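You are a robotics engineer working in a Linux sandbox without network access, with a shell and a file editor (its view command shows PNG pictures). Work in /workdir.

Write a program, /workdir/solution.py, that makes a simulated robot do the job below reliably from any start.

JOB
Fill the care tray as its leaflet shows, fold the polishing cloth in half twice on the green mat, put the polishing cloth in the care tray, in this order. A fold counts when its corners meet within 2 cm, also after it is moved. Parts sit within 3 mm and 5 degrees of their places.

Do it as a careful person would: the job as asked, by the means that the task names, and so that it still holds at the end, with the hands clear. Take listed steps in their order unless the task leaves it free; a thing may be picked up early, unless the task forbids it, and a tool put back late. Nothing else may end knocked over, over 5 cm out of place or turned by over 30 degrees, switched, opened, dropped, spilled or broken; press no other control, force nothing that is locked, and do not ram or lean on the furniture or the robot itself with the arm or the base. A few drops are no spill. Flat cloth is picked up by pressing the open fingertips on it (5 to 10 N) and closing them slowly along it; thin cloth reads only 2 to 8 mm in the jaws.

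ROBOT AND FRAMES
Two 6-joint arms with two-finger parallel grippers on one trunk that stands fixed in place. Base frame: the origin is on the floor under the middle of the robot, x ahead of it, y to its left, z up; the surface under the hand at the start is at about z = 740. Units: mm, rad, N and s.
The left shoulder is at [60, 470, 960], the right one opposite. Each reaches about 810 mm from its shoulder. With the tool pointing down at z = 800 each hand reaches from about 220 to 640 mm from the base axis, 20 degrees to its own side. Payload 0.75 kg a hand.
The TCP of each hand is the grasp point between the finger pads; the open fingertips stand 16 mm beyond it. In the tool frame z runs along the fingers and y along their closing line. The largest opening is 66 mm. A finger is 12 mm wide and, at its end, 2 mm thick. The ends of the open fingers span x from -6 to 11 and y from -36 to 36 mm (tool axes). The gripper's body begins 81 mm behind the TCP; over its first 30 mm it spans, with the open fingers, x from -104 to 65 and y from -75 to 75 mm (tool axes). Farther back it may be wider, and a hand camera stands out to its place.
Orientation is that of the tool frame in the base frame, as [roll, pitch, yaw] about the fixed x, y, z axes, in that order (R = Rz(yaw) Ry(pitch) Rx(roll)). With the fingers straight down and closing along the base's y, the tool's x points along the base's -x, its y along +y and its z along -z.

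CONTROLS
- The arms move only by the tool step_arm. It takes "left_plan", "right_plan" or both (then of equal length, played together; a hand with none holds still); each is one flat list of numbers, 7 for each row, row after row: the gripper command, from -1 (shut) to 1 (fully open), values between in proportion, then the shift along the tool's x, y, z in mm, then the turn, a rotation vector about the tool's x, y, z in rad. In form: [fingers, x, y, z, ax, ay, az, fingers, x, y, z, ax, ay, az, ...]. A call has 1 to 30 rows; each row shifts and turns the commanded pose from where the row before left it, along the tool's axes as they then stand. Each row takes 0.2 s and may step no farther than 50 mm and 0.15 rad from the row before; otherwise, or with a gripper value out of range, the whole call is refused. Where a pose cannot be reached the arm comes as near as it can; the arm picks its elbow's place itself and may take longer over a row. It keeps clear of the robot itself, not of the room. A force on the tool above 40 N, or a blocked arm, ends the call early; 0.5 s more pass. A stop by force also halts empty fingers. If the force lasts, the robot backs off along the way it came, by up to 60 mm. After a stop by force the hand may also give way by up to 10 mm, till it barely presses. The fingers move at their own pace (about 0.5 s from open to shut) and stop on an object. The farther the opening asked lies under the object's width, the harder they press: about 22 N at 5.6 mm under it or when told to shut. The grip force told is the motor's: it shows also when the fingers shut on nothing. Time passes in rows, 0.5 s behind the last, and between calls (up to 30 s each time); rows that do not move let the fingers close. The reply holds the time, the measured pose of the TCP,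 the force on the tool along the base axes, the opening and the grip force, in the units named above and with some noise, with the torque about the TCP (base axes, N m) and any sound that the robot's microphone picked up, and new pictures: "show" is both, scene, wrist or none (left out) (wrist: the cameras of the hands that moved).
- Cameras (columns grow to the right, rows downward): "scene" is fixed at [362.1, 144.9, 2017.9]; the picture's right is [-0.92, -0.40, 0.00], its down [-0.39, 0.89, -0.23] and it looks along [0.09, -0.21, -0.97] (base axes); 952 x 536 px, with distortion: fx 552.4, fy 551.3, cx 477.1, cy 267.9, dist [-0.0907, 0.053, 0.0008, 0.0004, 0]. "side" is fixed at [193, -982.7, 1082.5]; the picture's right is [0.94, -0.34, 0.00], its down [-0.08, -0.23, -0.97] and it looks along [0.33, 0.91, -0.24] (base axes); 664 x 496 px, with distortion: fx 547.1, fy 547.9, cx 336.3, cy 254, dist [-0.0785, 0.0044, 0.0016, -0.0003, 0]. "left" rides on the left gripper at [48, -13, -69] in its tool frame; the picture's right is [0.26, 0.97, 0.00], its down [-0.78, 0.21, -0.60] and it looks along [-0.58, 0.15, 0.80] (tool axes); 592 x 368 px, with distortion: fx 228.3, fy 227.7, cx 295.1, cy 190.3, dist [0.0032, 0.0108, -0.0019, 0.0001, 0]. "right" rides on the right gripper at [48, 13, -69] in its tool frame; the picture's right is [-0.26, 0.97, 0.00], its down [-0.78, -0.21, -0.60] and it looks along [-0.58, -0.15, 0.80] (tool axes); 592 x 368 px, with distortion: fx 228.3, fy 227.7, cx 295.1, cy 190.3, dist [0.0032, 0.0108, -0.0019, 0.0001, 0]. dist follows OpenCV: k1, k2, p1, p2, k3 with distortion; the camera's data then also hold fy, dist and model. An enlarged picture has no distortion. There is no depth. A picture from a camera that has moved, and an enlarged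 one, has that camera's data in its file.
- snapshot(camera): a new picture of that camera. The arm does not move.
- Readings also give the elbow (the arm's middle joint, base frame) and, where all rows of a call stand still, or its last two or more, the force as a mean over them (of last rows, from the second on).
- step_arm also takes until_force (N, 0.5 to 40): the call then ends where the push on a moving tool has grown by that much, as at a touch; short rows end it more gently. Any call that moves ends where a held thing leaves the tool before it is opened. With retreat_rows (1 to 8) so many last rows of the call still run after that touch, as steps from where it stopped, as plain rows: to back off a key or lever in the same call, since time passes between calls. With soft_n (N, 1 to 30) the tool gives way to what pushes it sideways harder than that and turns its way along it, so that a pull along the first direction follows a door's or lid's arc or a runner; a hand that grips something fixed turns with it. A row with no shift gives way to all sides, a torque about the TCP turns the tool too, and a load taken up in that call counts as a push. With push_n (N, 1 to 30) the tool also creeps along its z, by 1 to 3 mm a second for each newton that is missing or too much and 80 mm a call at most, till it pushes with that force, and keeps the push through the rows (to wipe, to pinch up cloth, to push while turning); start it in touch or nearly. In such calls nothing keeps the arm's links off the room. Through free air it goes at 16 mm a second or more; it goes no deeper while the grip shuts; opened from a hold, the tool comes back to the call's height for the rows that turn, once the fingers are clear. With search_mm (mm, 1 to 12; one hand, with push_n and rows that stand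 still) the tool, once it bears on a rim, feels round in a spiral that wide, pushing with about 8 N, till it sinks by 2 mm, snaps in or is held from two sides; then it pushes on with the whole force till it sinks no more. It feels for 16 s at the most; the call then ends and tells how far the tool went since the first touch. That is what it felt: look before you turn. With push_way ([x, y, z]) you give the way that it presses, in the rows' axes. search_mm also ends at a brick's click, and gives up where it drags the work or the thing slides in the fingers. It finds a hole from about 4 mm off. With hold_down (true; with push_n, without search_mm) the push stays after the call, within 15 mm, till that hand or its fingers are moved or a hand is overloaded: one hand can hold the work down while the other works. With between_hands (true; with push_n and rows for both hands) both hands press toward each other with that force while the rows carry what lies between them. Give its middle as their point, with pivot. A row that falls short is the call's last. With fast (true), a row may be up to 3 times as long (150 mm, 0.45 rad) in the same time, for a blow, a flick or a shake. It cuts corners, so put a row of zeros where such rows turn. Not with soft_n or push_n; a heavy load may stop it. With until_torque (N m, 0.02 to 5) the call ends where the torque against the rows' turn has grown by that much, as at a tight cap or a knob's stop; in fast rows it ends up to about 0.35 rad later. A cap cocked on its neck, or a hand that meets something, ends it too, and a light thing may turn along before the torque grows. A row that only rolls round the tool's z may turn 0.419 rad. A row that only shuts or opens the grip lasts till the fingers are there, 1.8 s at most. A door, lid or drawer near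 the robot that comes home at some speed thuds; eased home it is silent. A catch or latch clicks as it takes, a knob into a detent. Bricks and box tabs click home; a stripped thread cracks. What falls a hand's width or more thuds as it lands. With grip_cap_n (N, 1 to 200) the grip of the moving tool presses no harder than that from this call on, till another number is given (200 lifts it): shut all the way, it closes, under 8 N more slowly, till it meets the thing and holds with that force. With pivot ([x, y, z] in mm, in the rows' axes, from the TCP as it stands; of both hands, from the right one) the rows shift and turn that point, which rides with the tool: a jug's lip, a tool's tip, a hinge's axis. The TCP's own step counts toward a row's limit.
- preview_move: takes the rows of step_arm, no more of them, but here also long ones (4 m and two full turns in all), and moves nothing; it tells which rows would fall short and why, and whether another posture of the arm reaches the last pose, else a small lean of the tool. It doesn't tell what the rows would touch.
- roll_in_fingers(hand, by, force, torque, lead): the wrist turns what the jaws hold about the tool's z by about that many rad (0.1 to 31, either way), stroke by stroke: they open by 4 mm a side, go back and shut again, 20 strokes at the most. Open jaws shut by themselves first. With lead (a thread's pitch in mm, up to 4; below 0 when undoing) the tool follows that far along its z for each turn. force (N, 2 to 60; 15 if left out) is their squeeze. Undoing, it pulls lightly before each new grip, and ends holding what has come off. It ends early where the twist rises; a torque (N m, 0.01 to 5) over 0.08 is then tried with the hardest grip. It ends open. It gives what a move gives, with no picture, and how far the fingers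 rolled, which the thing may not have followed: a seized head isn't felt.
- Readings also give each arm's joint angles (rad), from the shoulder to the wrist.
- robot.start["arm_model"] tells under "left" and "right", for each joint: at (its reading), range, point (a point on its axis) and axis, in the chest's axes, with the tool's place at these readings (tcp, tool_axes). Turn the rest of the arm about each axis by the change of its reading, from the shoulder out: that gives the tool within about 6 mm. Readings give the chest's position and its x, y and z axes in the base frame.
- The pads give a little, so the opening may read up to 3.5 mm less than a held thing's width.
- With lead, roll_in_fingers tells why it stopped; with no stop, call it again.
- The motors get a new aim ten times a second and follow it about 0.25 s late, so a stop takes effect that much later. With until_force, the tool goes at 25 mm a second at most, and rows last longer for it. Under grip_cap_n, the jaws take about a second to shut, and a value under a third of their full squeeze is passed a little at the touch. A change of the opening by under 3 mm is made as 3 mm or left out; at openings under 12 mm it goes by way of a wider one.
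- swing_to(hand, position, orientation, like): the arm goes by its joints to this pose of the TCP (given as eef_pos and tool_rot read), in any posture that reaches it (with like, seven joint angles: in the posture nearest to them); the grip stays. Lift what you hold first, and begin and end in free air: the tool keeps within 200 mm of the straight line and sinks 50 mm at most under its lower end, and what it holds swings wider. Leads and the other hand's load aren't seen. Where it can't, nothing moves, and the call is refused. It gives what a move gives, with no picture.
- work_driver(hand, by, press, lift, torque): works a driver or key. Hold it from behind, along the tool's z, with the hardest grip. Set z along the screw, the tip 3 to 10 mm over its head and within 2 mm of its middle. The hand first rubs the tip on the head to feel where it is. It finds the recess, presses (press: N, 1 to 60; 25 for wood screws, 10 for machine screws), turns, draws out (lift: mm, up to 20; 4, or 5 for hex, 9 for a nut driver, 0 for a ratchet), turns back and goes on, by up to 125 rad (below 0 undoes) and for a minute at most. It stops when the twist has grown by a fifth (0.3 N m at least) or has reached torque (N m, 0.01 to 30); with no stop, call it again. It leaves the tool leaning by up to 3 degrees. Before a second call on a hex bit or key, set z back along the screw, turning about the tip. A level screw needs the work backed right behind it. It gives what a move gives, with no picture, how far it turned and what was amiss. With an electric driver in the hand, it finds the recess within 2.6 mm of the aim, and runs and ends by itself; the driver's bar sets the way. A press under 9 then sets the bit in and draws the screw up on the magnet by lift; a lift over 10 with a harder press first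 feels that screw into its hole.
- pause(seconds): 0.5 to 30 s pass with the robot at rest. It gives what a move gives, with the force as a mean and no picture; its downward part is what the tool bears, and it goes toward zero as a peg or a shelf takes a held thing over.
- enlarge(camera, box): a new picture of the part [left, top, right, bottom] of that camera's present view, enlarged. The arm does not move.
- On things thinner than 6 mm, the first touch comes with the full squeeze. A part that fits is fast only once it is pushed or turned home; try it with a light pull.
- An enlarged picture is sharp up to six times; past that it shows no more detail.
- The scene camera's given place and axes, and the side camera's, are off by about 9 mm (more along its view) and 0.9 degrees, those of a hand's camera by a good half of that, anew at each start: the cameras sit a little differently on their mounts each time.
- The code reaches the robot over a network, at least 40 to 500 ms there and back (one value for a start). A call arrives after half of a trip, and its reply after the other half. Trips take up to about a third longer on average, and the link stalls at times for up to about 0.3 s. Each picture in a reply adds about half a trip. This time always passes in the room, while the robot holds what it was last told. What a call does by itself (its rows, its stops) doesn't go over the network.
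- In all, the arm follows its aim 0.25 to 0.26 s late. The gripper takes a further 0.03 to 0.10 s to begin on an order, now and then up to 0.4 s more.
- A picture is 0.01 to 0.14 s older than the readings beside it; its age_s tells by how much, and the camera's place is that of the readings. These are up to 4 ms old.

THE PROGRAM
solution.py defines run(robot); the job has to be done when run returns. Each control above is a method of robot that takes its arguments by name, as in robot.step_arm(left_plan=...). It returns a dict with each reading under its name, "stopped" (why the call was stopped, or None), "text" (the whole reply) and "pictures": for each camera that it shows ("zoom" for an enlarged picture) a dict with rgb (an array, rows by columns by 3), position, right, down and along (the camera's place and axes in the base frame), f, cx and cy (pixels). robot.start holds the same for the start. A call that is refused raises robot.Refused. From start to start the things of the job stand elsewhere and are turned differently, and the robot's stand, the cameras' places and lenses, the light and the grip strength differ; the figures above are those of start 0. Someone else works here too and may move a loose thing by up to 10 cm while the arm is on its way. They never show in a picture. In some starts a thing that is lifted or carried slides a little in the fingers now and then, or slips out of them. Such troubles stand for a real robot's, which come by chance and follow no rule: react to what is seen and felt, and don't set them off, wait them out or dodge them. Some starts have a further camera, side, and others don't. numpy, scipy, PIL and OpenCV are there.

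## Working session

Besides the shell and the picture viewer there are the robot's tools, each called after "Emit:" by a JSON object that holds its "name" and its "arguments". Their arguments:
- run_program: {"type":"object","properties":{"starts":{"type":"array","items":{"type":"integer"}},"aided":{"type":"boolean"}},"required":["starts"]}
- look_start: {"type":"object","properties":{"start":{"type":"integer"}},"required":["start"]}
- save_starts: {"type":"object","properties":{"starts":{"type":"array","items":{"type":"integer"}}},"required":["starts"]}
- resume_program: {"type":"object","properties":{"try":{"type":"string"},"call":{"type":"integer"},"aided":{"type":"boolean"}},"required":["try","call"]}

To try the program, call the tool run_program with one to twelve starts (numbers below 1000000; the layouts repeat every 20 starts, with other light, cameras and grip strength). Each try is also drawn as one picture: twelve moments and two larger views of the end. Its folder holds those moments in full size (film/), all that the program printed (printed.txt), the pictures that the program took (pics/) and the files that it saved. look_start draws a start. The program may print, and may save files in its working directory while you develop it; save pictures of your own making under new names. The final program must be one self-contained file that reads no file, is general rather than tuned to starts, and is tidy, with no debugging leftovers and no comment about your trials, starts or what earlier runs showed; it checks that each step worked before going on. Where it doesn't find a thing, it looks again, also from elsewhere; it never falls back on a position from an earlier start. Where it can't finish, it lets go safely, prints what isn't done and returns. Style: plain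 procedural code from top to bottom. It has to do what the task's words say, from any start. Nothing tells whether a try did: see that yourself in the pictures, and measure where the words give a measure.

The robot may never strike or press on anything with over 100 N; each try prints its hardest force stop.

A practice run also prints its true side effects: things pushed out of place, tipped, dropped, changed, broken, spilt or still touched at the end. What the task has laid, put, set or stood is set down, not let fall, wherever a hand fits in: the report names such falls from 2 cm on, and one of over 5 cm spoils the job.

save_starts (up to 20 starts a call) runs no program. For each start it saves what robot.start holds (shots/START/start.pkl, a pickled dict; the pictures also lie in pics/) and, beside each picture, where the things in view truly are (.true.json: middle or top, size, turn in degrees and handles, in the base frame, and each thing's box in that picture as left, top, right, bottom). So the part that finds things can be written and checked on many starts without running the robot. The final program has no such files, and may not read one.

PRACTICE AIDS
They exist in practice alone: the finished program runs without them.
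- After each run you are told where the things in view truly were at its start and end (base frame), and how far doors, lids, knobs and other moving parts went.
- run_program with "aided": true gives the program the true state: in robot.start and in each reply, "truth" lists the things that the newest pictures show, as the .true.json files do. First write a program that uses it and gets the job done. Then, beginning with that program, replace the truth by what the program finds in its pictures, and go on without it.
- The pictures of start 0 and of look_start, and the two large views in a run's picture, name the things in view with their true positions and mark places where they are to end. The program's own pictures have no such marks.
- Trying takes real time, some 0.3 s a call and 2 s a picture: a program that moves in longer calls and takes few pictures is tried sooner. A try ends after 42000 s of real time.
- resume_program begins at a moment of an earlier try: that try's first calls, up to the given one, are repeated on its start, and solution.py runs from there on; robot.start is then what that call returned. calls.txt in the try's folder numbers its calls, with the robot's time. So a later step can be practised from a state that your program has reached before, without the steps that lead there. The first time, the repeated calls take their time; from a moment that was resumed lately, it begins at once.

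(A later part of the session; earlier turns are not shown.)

```bash
cd /workdir && ls && wc -l s*.py && cat s6_cloth.py
```

```text
__pycache__
a1.py
a2.py
a3.py
a4.py
a5.py
a6.py
a7.py
bak
bak104
bak105
bak106
bak108
bak116
build.sh
c1.py
c10.py
c11.py
c2.py
c3.py
c4.py
c5.py
c6.py
c7.py
c8.py
c9.py
cand_107.py
cx.py
d1.py
d10.py
d100.py
d101.py
d102.py
d103.py
d103b.py
d104.py
d105.py
d11.py
d12.py
d13.py
d14.py
d15.py
d16.py
d17.py
d18.py
d19.py
d2.py
d20.py
d21.py
d22.py
d23.py
d24.py
d25.py
d26.py
d27.py
d28.py
d29.py
d3.py
d30.py
d31.py
d32.py
d33.py
d34.py
d35.py
d36.py
d37.py
d38.py
d39.py
d4.py
d40.py
d41.py
d42.py
d43.py
d44.py
d45.py
d46.py
d47.py
d48.py
d49.py
d5.py
d50.py
d51.py
d52.py
d53.py
d54.py
d55.py
d56.py
d57.py
d58.py
d59.py
d6.py
d60.py
d61.py
d62.py
d63.py
d64.py
d65.py
d66.py
d67.py
d68.py
d7.py
d70.py
d71.py
d72.py
d73.py
d74.py
d75.py
d76.py
d77.py
d78.py
d79.py
d8.py
d80.py
d81.py
d82.py
d83.py
d84.py
d85.py
d86.py
d87.py
d88.py
d89.py
d9.py
d90.py
d91.py
d92.py
d93.py
d94.py
d95.py
d96.py
d97.py
d98.py
d99.py
dbf.py
dd.py
dd2.py
devhook.py
dh.py
dv.py
e1.py
e2.py
e3.py
ed.py
eq.py
eq2.py
eqc.py
exp_common.py
ff.py
final.py
good_103.py
last.sh
mkck.py
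montage.py
nn.sh
old_drag.txt
old_s4_096.txt
old_s5_078.txt
old_s5_096.txt
old_s6_055.txt
old_s6_058.txt
old_s6_062.txt
old_s6_068.txt
old_s6_069_drape.txt
old_s6_073.txt
old_s6_078.txt
old_s6_084.txt
old_s6_085.txt
old_s6_096.txt
p1.py
p2.py
p3.py
pics
q1.py
q10.py
q11.py
q12.py
q13.py
q14.py
q15.py
q16.py
q17.py
q18.py
q18full.py
q19.py
q19full.py
q2.py
q20.py
q20full.py
q21.py
q21full.py
q22.py
q23.py
q24.py
q25.py
q26.py
q27.py
q28.py
q29.py
q3.py
q30.py
q4.py
q5.py
q6.py
q7.py
q8.py
q9.py
r1.py
r2.py
replay.py
rr.sh
runs
s0_head.py
s1_arm.py
s2_eye.py
s3_survey.py
s4_parts_eye.py
s5_parts.py
s6_cloth.py
s7_run.py
shots
side.sh
solution.py
ss.sh
start0
sv.sh
t1.py
t2.py
t3.py
t4.py
t88.sh
tt.sh
v
variant.txt
zz.sh
   157 s0_head.py
   221 s1_arm.py
   293 s2_eye.py
   163 s3_survey.py
   272 s4_parts_eye.py
   513 s5_parts.py
   492 s6_cloth.py
    44 s7_run.py
  2312 solution.py
  4467 total
# ---------------------------------------------------------------- seeing the cloth

def cloth_points(w, view, middle, half, step):
    """The points of a level grid that the cloth covers in this picture."""
    grid = ground_grid(middle, half, step, bench_z(w) + CLOTH_TOP)
    patch = ndimage.binary_opening(is_cloth(w, view, grid), np.ones((3, 3)))
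    return grid[ndimage.binary_fill_holes(largest_patch(ndimage.binary_closing(patch, iterations=round(5 / step))))]


def cloth_outline(w, middle, half):
    """The cloth within this part of the bench: its corners (near left, near right, far right, far left) and points."""
    view = look(w, "scene", ground_grid(middle, half, 20, middle[2]).reshape(-1, 3))
    points = cloth_points(w, view, middle, half, 0.7)
    if len(points) < 3000:
        raise Setback("the cloth was not found")
    yaw = wrap(np.radians(cv2.minAreaRect(points[:, :2].astype(np.float32))[2]), np.pi / 2)
    corners = np.array([points[(points @ heading(yaw + np.radians(angle))).argmax()] for angle in (135, -135, -45, 45)])
    note('   cloth', carry(np.linalg.inv(mat_pose(w)), corners)[:, :2].round().astype(int).tolist(), 'area', round(len(points) * 0.49 / 100))
    return corners, points


def see_cloth(w):
    """Find the whole cloth, with both hands out of the way."""
    for hand in HANDS:
        park(w, hand)
    points = cloth_points(w, look(w, "scene"), mat_pose(w)[:3, 3], (350, 600), 3)
    if len(points) < 300:
        raise Setback("the cloth was not found")
    return cloth_outline(w, (points.min(0) + points.max(0)) / 2, np.ptp(points, axis=0)[:2] / 2 + 25)


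def cloth_shape(w, corners, points):
    """How far the work on the cloth has come, going by its outline."""
    share = len(points) * 0.7 ** 2 / CLOTH_SIZE ** 2
    width = np.linalg.norm(corners[[0, 2]] - corners[[1, 3]], axis=1).mean() / CLOTH_SIZE
    depth = np.linalg.norm(corners[[0, 2]] - corners[[3, 1]], axis=1).mean() / CLOTH_SIZE
    in_tray = carry(np.linalg.inv(tray_pose(w)), points)
    if ((np.abs(in_tray[:, :2]) < np.add(TRAY_HALF, 3)).all(1) & (in_tray[:, 0] > INSERT_END - 10)).mean() > 0.97:
        return "in the tray" if 0.18 < share < 0.275 else "rumpled"
    if share > 0.8:
        return "flat"
    if 0.4 < share < 0.6 and width > 0.88 and depth < 0.62:
        return "folded once"
    if 0.18 < share < 0.34 and max(width, depth) < 0.65:
        return "folded twice"
    return "rumpled"


def check_unmoved(w, points):
    """Make sure that no cloth shows outside the place where it was seen."""
    grid = ground_grid((points.min(0) + points.max(0)) / 2, np.ptp(points, axis=0)[:2] / 2 + 50, 2, points[0, 2])
    view = look(w, "scene", grid[::10, ::10].reshape(-1, 3))
    yellow = grid[ndimage.binary_opening(is_cloth(w, view, grid), np.ones((3, 3)))]
    outside = (cKDTree(points[::7]).query(yellow)[0] > 7).sum() * 2 ** 2
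    note('   outside', outside)
    if outside > 600:
        raise Setback("the cloth has been moved")


def on_outline(points, spot, inward):
    """This spot, moved along `inward` onto the mat at the cloth's outermost edge."""
    near = points[np.abs((points - spot) @ np.cross(UP, inward)) < 10]
    return spot + inward * ((near - spot) @ inward).min() + UP * (MAT_TOP - CLOTH_TOP)


def leftward_of(w, corners):
    """The way across the twice folded cloth from its open side: as it was folded, unless it has been turned since."""
    seen = unit(corners[[0, 3]].mean(0) - corners[[1, 2]].mean(0))
    return w.leftward if seen @ w.leftward > 0.995 else seen


def open_corner(w, corners, points, inward):
    """A frame on the mat at the cloth's far right corner, with x pointing away along its right edge and y inward."""
    far, near = np.cross(inward, UP), points[np.linalg.norm(points - corners[2], axis=1) < 45]
    place = far * (near @ far).max() + inward * (near @ inward).min() + UP * (bench_z(w) + MAT_TOP)
    return frame(place, np.c_[far, inward, UP])


def read_layers(w, view, corner):
    """Seen from outside, each layer's hem is a step from dark to bright, and the top layer's is the innermost.

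    Returns the top layer's corner, and how far inward the next hem lies, both from the outermost corner."""
    local = ground_grid((-18, 20), (32, 36), 0.25, 5)
    xs, ys, grid = local[:, 0, 0], local[0, :, 1], carry(corner, local)
    cloth = largest_patch(ndimage.binary_opening(is_cloth(w, view, grid), iterations=4))
    shade = np.nan_to_num(colours_at(view, grid)[..., :2].mean(-1))
    sharp, soft = (ndimage.gaussian_filter(shade, (4, width), order=(0, 1)) for width in (1.6, 8))
    labels, _ = ndimage.label((sharp - soft > 0.01) & ndimage.binary_dilation(cloth, iterations=5))
    lengths = np.array([0] + [np.ptp(xs[rows]) for rows, _ in ndimage.find_objects(labels)])
    hems = lengths[labels] > 12
    innermost = np.where(hems, ys, -99).max(1)
    end = np.argmax(np.r_[(np.diff(innermost) < -2) & (xs[1:] > -30), True]) - 4
    if innermost[end] == -99 or cloth[-1].any() or cloth[:, 0].any():
        raise Setback("the cloth's corner is not where it was")
    outermost = np.array([xs[cloth.any(1)].max(), ys[cloth[xs > -25].any(0)].min()])
    second = ys[hems[end - 20] & (ys < innermost[end - 20] - 3.5)].max(initial=outermost[1])
    return (xs[end], innermost[end] - 2.7) - outermost, max(0, second - 1.5 - outermost[1])


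# ---------------------------------------------------------------- gripping the cloth

def can_follow(w, hand, poses, gap):
    """Whether the arm can pass through these poses with the hand's body clear of everything."""
    points = hand_points(gap)
    body = points[points[:, 2] < -20]
    steps = [(start, difference(end, start)) for start, end in zip(poses, poses[1:])]
    way = [nudged(start, step * share) for start, step in steps
           for share in np.linspace(0, 1, 2 + int(np.linalg.norm(step[:3]) / 15))]
    return (within_reach(w, hand, poses[0]) and all(reach_to_spare(w, hand, pose, True) > 12 for pose in way)
            and all(room_around(w, carry(pose, body)) > 7 for pose in way[::2]))


def pressing(w, hand, force):
    """The options for pressing down, and a little toward the shoulder, or the soft arm would skid outward."""
    pose = true_pose(w, hand)
    way = unit(-UP - 0.45 * heading(bearing(pose[:3, 3] - w.arms[hand].shoulder))) @ pose[:3, :3]
    return dict(push_n=force, push_way=[float(value) for value in way])


def hover(w, hand, pose, opening):
    w.arms[hand].gap, above = opening, shifted(pose, UP * 18)
    if np.linalg.norm(difference(above, true_pose(w, hand))[:3]) > 8:
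        travel(w, hand, above)


def land(w, hand, pose):
    """Bring the hovering fingertips down on this pose till they touch, and again if they are off it."""
    aim = pose
    for attempt in range(4):
        if attempt:
            glide(w, {hand: [shifted(true_pose(w, hand), UP * 35), shifted(aim, UP * 18)]}, 8)
        glide(w, {hand: [shifted(aim, UP * 7)]}, 4)
        glide(w, {hand: [shifted(aim, -UP * 5)]}, 3, until_force=4)
        miss = (true_pose(w, hand) - pose)[:3, 3] * [1, 1, 0]
        note('   land', hand, (miss @ pose[:3, :2]).round(1))
        if (np.abs(miss @ pose[:3, :2]) < (3.5, 2.2)).all():
            return
        aim = shifted(aim, -0.6 * miss)


def shut_on_cloth(w, hand, thinnest, thickest, force):
    """Ease the push, so that the fingers can slide, and shut them fully. Returns whether they hold the cloth."""
    arm = w.arms[hand]
    note('   closed', w.reading[hand + "_finger_gap"], round(w.reading[hand + '_finger_force']))
    waiting = w.reading[hand + "_finger_gap"] * (w.reading[hand + "_finger_force"] < 5)
    set_gap(w, {hand: [waiting] * 3 + [0, 0]}, **pressing(w, hand, force))
    if w.reading[hand + "_finger_force"] < 15 or w.reading[hand + "_finger_gap"] > thickest:
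        note('   weak', w.reading[hand + "_finger_gap"], w.reading[hand + "_finger_force"])
        set_gap(w, {hand: [w.reading[hand + "_finger_gap"] + 4.5, 0, 0]})
    note('   shut', w.reading[hand + "_finger_gap"], round(w.reading[hand + '_finger_force']))
    if not thinnest < w.reading[hand + "_finger_gap"] < thickest:
        set_gap(w, {hand: [30, 30]})
        return False
    arm.load, arm.trail = w.reading[hand + "_finger_gap"], [true_pose(w, hand)]
    return True


def pinch(w, hand, pose):
    """Press the open fingertips on flat cloth and close them slowly along it."""
    for opening in PINCH_OPENINGS:
        hover(w, hand, pose, opening)
        land(w, hand, pose)
        gaps = [*closing(opening, 10.5), 0, 0]
        play(w, {hand: [true_pose(w, hand)] * len(gaps)}, {hand: gaps}, **pressing(w, hand, 9.0))
        if shut_on_cloth(w, hand, 1.2, 5.5, 1.0):
            return
    raise Setback(f"the {hand} hand did not get the cloth")


def fingertips(w, hand, inward):
    """The outer and the inner fingertip."""
    tips = carry(true_pose(w, hand), [(0, side * w.reading[hand + "_finger_gap"] / 2, 0) for side in (1, -1)])
    return tips[np.argsort(tips @ inward)]


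def rocked(pin, inward, axes, gap, climb):
    """The pose with the inner fingertip at `pin`, and by `climb` higher than the outer one."""
    tilt = turn(np.cross(inward, UP) * np.arcsin(climb / gap))
    return frame(pin - tilt @ inward * gap / 2, tilt @ axes)


def closing(first, last):
    """Openings from the first to the last, in steps that the gripper does not leave out."""
    return np.linspace(first, last, 1 + int((first - last) / 3.3))


def rock(w, hand, inward, floor, steps, force, ahead=0.0):
    """While pressing, close toward the inner fingertip, set `ahead` by so much, with the outer one at height `floor`.

    A step gives the opening and how much higher the inner tip is. Returns the height at which the outer tip ends."""
    outer, inner = fingertips(w, hand, inward)
    level = turn(np.cross(UP, inward) * np.arcsin(unit(inner - outer)[2])) @ true_pose(w, hand)[:3, :3]
    track = [rocked(np.r_[inner[:2], floor + climb] + inward * ahead, inward, level, gap, climb) for gap, climb in steps]
    play(w, {hand: track}, {hand: [gap for gap, _ in steps]}, **pressing(w, hand, force))
    return fingertips(w, hand, inward)[0, 2]


def sweep(w, hand, inward, floor, thick, depth, lack):
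    """Set the pin down by `lack` farther in, and close toward it. Toward the end it comes off the cloth.

    Each step makes up for the tilt that friction has left out. If the pin slides, it is set lower."""
    gaps = closing(depth + 2 * lack, 14.6)
    climbs = thick + np.interp(gaps, (14.6, 18, 25), (2.5, 0.7, -0.2))
    rock(w, hand, inward, floor, [(gaps[0], TIP_CLEAR)] + [(gaps[0], climbs[0])] * 3, 9.0, lack)
    for step in range(1, len(gaps)):
        pin = fingertips(w, hand, inward)[1]
        rock(w, hand, inward, floor, [(gaps[k], climbs[k]) for k in (step - 1, step, step)], 9.0)
        note('   step', round(gaps[step]), ((fingertips(w, hand, inward) - pin) @ inward).round(1), np.diff(fingertips(w, hand, inward)[:, 2]).round(1), round(climbs[step], 1), (fingertips(w, hand, inward)[0, 2] - floor).round(1), w.reading[hand + '_force'])
        if (pin - fingertips(w, hand, inward)[1]) @ inward > 1:
            climbs -= 0.3


def scoop_pose(edge, inward, axes, layers, opening):
    """The pose in which a scoop at this point of the lowest layer's edge begins, with the inner fingertip down."""
    pin = edge + inward * (SCOOP_DEPTHS[layers] + 3.5) + UP * LAYER * layers
    return rocked(pin, inward, axes, opening, LAYER * layers - 2.5)


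def scoop(w, hand, points, edge, inward, axes, layers, opening):
    """Take all layers at their edge, and lift it a little.

    The inner fingertip feels how thick they are. The outer one slides along the mat up to them.
    Then the inner one pins them, so that they rise into a ridge, and comes off before the fingers shut on that."""
    hover(w, hand, scoop_pose(edge, inward, axes, layers, opening), opening)
    check_unmoved(w, points)
    land(w, hand, scoop_pose(edge, inward, axes, layers, opening))
    _where = lambda tag: note('  ', tag, ((fingertips(w, hand, inward) - edge) @ inward).round(1), (fingertips(w, hand, inward)[:, 2] - bench_z(w) - MAT_TOP).round(1), w.reading[hand + '_force'][2]) or _close(w, hand)
    set_gap(w, {hand: [opening] * 5}, **pressing(w, hand, 3.5))
    _where('felt')
    top, thick, depth = fingertips(w, hand, inward)[1, 2], LAYER * layers, SCOOP_DEPTHS[layers]
    floor = rock(w, hand, inward, top - thick, [(gap, TIP_CLEAR) for gap in [*closing(opening, depth), depth]], 3.5)
    thick = (thick + np.clip(top - floor, 0.5 * thick, 1.6 * thick)) / 2
    _where(f'jog {top - floor:.1f}')
    lack = np.clip(depth - (fingertips(w, hand, inward)[1] - edge) @ inward, -5, 4)
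    sweep(w, hand, inward, floor, thick, depth, lack if layers == 4 and abs(lack) > 1.5 else 0)
    _where('swept')
    thinnest, push = {2: (1.2, 2.5), 4: (3.25, 1.0)}[layers]
    if not shut_on_cloth(w, hand, thinnest, 8.6, push):
        raise Setback(f"the {hand} hand did not get the cloth")
    _close(w, hand)
    glide(w, {hand: [shifted(true_pose(w, hand), UP * 15 + inward * 4)]}, 8)
    note('   lifted', w.reading[hand + '_finger_gap'], round(w.reading[hand + '_finger_force']))
    if w.reading[hand + "_finger_gap"] < thinnest:
        raise Setback(f"a layer of the cloth slid out of the {hand} hand")


def release(w, paths, opening):
    """Open the fingers only a little, so that the layers stay, and take them away through these poses."""
    set_gap(w, {hand: np.linspace(opening / 2.7, opening, 4) for hand in paths})
    glide(w, paths, 12)


def put_cloth_back(w):
    """Each hand that still holds the cloth goes back the way that it came, and lets go."""
    holders = [hand for hand in HANDS if w.arms[hand].load and not w.arms[hand].holds]
    if holders:
        trails = {hand: w.arms[hand].trail for hand in holders}
        count = min(len(trail) for trail in trails.values())
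        ways = {hand: trail[::-1][:count - 1] + [shifted(trail[0], UP * 5)] for hand, trail in trails.items()}
        try:
            glide(w, ways, 12)
        finally:
            release(w, {hand: [true_pose(w, hand) @ frame(UP * -40)] for hand in holders}, 26)


# ---------------------------------------------------------------- folding

def first_way(w, hand, grip, half, offset):
    """The price of the least leaning poses by which a hand takes its end of the middle line to the front, and these."""
    side = SIDE[hand]
    for price, first, last in sorted((abs(first - 20) + abs(last - 20) + abs(first - last), first, last)
                                     for first in range(16, 45, 4) for last in range(4, 29, 4)):
        poses = [grip @ frame(0, turn([0, -np.radians(first), 0]))]
        for x, z, tilt, slack in FIRST_FOLD:
            lean = np.radians(np.interp(x, (-60, 10), (last, first)))
            axes = turn([0, -np.radians(tilt), 0]) @ hand_axes(-side * np.pi / 2, lean)
            poses.append(mat_pose(w) @ frame(offset + (x, side * (half - slack), z), axes))
        poses.insert(-1, poses[-2] @ frame(UP * -35))
        if can_follow(w, hand, poses, 30):
            return price, poses
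    return np.inf, None


def plan_first_fold(w, corners):
    """Each hand's poses for the first fold, placed so that the later steps are within reach too."""
    middles = {"left": corners[[0, 3]].mean(0), "right": corners[[1, 2]].mean(0)}
    across, leftward = unit(middles["left"] - middles["right"]), mat_pose(w)[:3, 1]
    size = np.linalg.norm(corners[[0, 1]] - corners[[3, 2]], axis=1).mean()
    grips = {hand: frame(middles[hand] - side * PINCH_INSET * across, hand_axes(bearing(-side * across)))
             for hand, side in SIDE.items()}
    best = (np.inf, None)
    for shift in (10, 20, 0, -10, -20):
        offset = np.array([max(-10, NEAREST_CREASE - w.state[0] - FIRST_FOLD[-2][0]), shift, 0])
        middle = carry(mat_pose(w), offset + (FIRST_FOLD[-2][0] + 56, 0, MAT_TOP))
        later = second_way(w, middle + leftward * CLOTH_SIZE / 2, -leftward, CLOTH_SIZE)[0]
        later += 2 * np.degrees(stowing_way(w, middle - leftward * CLOTH_SIZE / 2, leftward, 0, SCOOP_OPENING)[0])
        if later < best[0]:
            ways = {hand: first_way(w, hand, grips[hand], size / 2 - PINCH_INSET + 5, offset) for hand in HANDS}
            price = later + sum(price for price, _ in ways.values()) + abs(shift - 14) / 2
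            note('   plan', offset, round(later, 1), [price for price, _ in ways.values()])
            best = min(best, (price, {hand: poses for hand, (_, poses) in ways.items()}), key=lambda plan: plan[0])
    if best[1] is None:
        raise Stuck("the cloth is out of reach")
    return best[1]


def fold_first(w, corners, points):
    """Pinch both ends of the middle line, lift till the halves hang together, and lay them down toward the robot."""
    ways = plan_first_fold(w, corners)
    for hand in HANDS:
        hover(w, hand, ways[hand][0], PINCH_OPENINGS[0])
    check_unmoved(w, points)
    for hand in HANDS:
        pinch(w, hand, ways[hand][0])
    glide(w, {hand: [shifted(true_pose(w, hand), UP * 90), ways[hand][1]] for hand in HANDS}, 15)
    note('   hang', np.linalg.norm((true_pose(w, 'left') - true_pose(w, 'right'))[:3, 3]).round(1), [w.reading[h + k] for h in HANDS for k in ('_finger_gap', '_finger_force')])
    _hang(w)
    glide(w, {hand: ways[hand][1:6] for hand in HANDS}, 12)
    glide(w, {hand: ways[hand][6:7] for hand in HANDS})
    release(w, {hand: [true_pose(w, hand) @ frame(UP * -35), ways[hand][-1]] for hand in HANDS}, 22)


def folding_poses(goal, inward, lean, tilt):
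    """Poses that carry the gripped edge over to the point `goal` of the other one. The last two unroll the hem.

    The hem lands farther from a tilted hand, and less far from a leaning one."""
    steps = [(239, 40, 0.15), (199, 78, 0.35), (149, 105, 0.55), (96, 72, 0.8), (46, 18, 1), (25, 38, 1), (10, 53, 1)]
    yaw, goal = bearing(inward) + np.pi / 2, goal + inward * (lean - tilt) / 4
    return [frame(goal - back * inward + UP * z, hand_axes(yaw, *np.radians([lean, -tilt * share])))
            for back, z, share in steps]


def second_way(w, edge, inward, length):
    """The best way to fold this edge of the strip over: price, hand, lean, tilt, and how far to pull it back first."""
    choices = [("left", tilt, pull) for tilt in range(0, 37, 6) for pull in (0, 30, 60, 90)]
    choices += [("right", tilt, 0) for tilt in (-12, 0, 12)]
    ways = [(1.5 * lean + abs(tilt + 12) + pull / 10, hand, lean, tilt, pull)
            for lean in range(0, 31, 6) for hand, tilt, pull in choices]
    for price, hand, lean, tilt, pull in sorted(ways):
        axes, goal = hand_axes(bearing(inward) + np.pi / 2, np.radians(lean)), edge + (length - pull) * inward
        first = scoop_pose(edge, inward, axes, 2, SCOOP_OPENING)
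        last = rocked(edge + inward * 40, inward, axes, 14.6, 4.5)
        swept = carry(frame(edge - inward * pull + UP * 10, first[:3, :3]), [(x, 0, 0) for x in range(-80, 81, 20)])
        if pull and not (within_reach(w, "right", frame(goal, hand_axes(0.0))) and room_around(w, swept) > 10):
            continue
        if can_follow(w, hand, [first, last] + folding_poses(goal, inward, lean, tilt), 50):
            return price, hand, lean, tilt, pull
    return np.inf, None, 0, 0, 0


def fold_second(w, corners, points):
    """Scoop up the middle of the left edge, both layers, and carry it over to the right one."""
    inward = unit(corners[2] - corners[3])
    edge = on_outline(points, corners[[0, 3]].mean(0), inward)
    goal = on_outline(points, corners[[1, 2]].mean(0), -inward)
    _, hand, lean, tilt, pull = second_way(w, edge, inward, (goal - edge) @ inward)
    if hand is None:
        raise Stuck("the folded cloth is out of reach")
    note('fold 2:', hand, 'lean', lean, 'tilt', tilt, 'pull', pull, 'length', round((goal - edge) @ inward))
    scoop(w, hand, points, edge, inward, hand_axes(bearing(inward) + np.pi / 2, np.radians(lean)), 2, SCOOP_OPENING)
    thin = w.reading[hand + "_finger_gap"] < 3.6
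    if thin and not w.scooped_again:
        w.scooped_again = True
        raise Setback(f"the {hand} hand may hold only the upper layer")
    aside = (true_pose(w, hand)[:3, 3] - edge) @ np.cross(UP, inward)
    if pull:
        raised = shifted(true_pose(w, hand), UP * 22)
        glide(w, {hand: [raised, shifted(raised, -inward * pull)]}, 10)
        corners, points = cloth_outline(w, goal - inward * (pull + 40), (100, 90))
        inward = unit((corners[[1, 2]].mean(0) + aside * np.cross(UP, inward) - true_pose(w, hand)[:3, 3]) * [1, 1, 0])
        before = goal  # DEV
        goal = on_outline(points, corners[[1, 2]].mean(0), -inward)
        note('   pulled', (goal - before).round(), 'yaw', np.degrees(bearing(inward)).round(1), 'taut', ((goal - true_pose(w, hand)[:3, 3]) @ inward).round(1)); _judge(w, 'FOLD1')
    w.lower_edge, w.leftward, w.overhang = goal, -inward, None
    poses = folding_poses(goal + aside * np.cross(UP, inward) - 10 * thin * inward, inward, lean, tilt)
    glide(w, {hand: poses[:-2]}, 12)
    note('   laid', (true_pose(w, hand) - poses[-3])[:3, 3].round(), w.reading[hand + '_finger_gap'])
    set_gap(w, {hand: np.linspace(12, 32, 4)})
    glide(w, {hand: poses[-2:]}, 12)


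def leaning_to_reach(w, base, spot, yaw):
    """The least leaning pose in which the right hand reaches this spot of the frame `base`."""
    for lean in np.radians(np.arange(0, 43, 6)):
        pose = base @ frame(spot, hand_axes(yaw, lean))
        if can_follow(w, "right", [pose, shifted(pose, UP * 30)], w.arms["right"].gap):
            return pose
    raise Setback("the cloth's corner is out of reach")


def drag(w, spot, shift, corner):
    """Slide the upper layers over the lower ones, under the shut fingertips of the right hand."""
    hand = "right"
    w.arms[hand].gap = 0.0
    pose = leaning_to_reach(w, corner, spot, 0)
    travel(w, hand, shifted(pose, UP * 22))
    glide(w, {hand: [shifted(pose, UP * 14)]}, 4)
    glide(w, {hand: [pose]}, 3, until_force=3)
    first = true_pose(w, hand)  # DEV
    goal, stroke = true_pose(w, hand)[:3, 3] + shift, shift + 4 * unit(shift) + 2 * corner[:3, 0]
    for _ in range(3):
        glide(w, {hand: [shifted(true_pose(w, hand), stroke)]}, 3, **pressing(w, hand, 2.0))
        note('   drawn', (shift @ corner[:3, :2]).round(), ((true_pose(w, hand) - first)[:3, 3] @ corner[:3, :3]).round(1), 'z', round(first[2, 3] - corner[2, 3], 1))
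        stroke = (goal - true_pose(w, hand)[:3, 3]) * [1, 1, 0]
        if stroke @ unit(shift) < 2.5:
            break
    glide(w, {hand: [shifted(true_pose(w, hand), UP * 30)]}, 8)


def square_cloth(w):
    """Look at the four corners from close by. If they lie apart, slide the upper two toward the lower two."""
    corners, points = see_cloth(w)
    if w.overhang is None:
        unmoved = np.linalg.norm(w.lower_edge + 75 * w.leftward - corners.mean(0)) < 25
        outermost = on_outline(points, w.lower_edge, w.leftward) if unmoved else w.lower_edge
        w.overhang = np.clip((w.lower_edge - outermost) @ w.leftward, -3, 30)
    overhang = max(0, w.overhang)
    for enough in (13, 16, 18, 20, np.inf):
        corner = open_corner(w, corners, points, leftward_of(w, corners))
        if enough > 13: _judge(w, f'FOLD2 sq{enough}')  # DEV
        w.arms["right"].gap = OPEN
        travel(w, "right", leaning_to_reach(w, corner, (-22, 15, 50), np.pi / 2))
        view = look(w, "right", carry(corner, [(x, y, z) for x in (-60, 14) for y in (-16, 56) for z in (0, 12)]))
        _keep_corner(w, view, corner, enough)
        top, second = read_layers(w, view, corner)
        short, beyond = top[1] - overhang, overhang - second
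        apart = np.hypot(top[0], max(short, beyond + 4))
        shift = np.array([max(0, -8 - top[0]), min(1 + (beyond - short) / 2, np.inf if beyond > 12 else 0), 0])
        note('   layers', top, round(second, 1), 'overhang', round(overhang, 1), 'shift', shift[:2].round(), 'apart', round(apart, 1))
        if apart < enough or np.linalg.norm(shift) < 3.5:
            break
        drag(w, (top[0] - 28, top[1] + 25, 0), corner[:3, :3] @ shift, corner)
        overhang = max(0, overhang - max(0, shift[1])) + max(0, -0.7 * shift[1] - second)
        w.overhang -= max(0.15 * shift[1], shift[1])
        corners, points = see_cloth(w)
    if apart > 20:
        print("The cloth's corners could not be brought within 2 cm of each other.")


def stowing_way(w, edge, inward, aside, opening):
    """The least lean with which the right hand can take the folded cloth to the bay, and its poses."""
    yaw = bearing(inward) - np.pi / 2
    lifts = [(45, 45, 12), (65, 100, 15), (60, 160, 15)]
    steps = [(55, 160, 15), (58, 112, 17), (26, 80, 20), (-12, 56, 22), (-46, 38, 22)]
    for lean in np.radians([0, 6, 12, 18, 24, 30, 38]):
        poses = [scoop_pose(edge, inward, hand_axes(yaw, lean), 4, opening)]
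        poses += [frame(edge + along * inward + UP * z, hand_axes(yaw, lean, np.radians(tilt)))
                  for along, z, tilt in lifts]
        poses += [tray_pose(w) @ frame((BAY_MIDDLE + aside, y, TRAY_FLOOR + z), hand_axes(0, lean, np.radians(tilt)))
                  for y, z, tilt in steps]
        if can_follow(w, "right", poses[:4], opening) and can_follow(w, "right", poses[3:], 32):
            return lean, poses
    return np.inf, None


def stow_cloth(w, corners, points):
    """Scoop up all four layers at their open side, let them hang over the bay and lay them down in it."""
    hand, inward = "right", leftward_of(w, corners)
    edge = on_outline(points, corners[[1, 2]].mean(0) + np.cross(inward, UP), inward) + w.overhang * inward
    opening, aside = min(OPEN, SCOOP_OPENING + max(0, w.overhang - 3)), (edge - corners.mean(0)) @ np.cross(inward, UP)
    see_tray(w)
    lean, poses = stowing_way(w, edge, inward, aside, opening)
    if poses is None:
        raise Stuck("the folded cloth is out of reach")
    note('carry: lean', np.degrees(lean).round(), 'overhang', round(w.overhang, 1))
    planned = tray_pose(w)
    scoop(w, hand, points, edge, inward, hand_axes(bearing(inward) - np.pi / 2, lean), 4, opening)
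    glide(w, {hand: poses[1:4]}, 15)
    track_tray(w)
    note('   tray', difference(tray_pose(w), planned)[[0, 1, 5]] * [1, 1, 57])
    poses = [tray_pose(w) @ np.linalg.inv(planned) @ pose for pose in poses]
    glide(w, {hand: poses[4:5]}, 15)
    note('   over', w.reading[hand + '_finger_gap'])
    glide(w, {hand: poses[5:]}, 10)
    release(w, {hand: [true_pose(w, hand) @ frame(UP * -60)]}, 32)


def change_cloth(w, work, before, after):
    """Do this work on the cloth, if it has the shape for it, and see what has come of it."""
    corners, points = see_cloth(w)
    if cloth_shape(w, corners, points) == before:
        try:
            work(w, corners, points)
        finally:
            put_cloth_back(w)
        corners, points = see_cloth(w)
    shape = cloth_shape(w, corners, points)
    _judge(w, {'folded once': 'FOLD1', 'folded twice': 'FOLD2', 'in the tray': 'BAY'}[after])
    if shape == before:
        raise Setback(f"the cloth is still {before}")
    if shape != after:
        raise Stuck(f"the cloth is {shape} instead of {after}")
```

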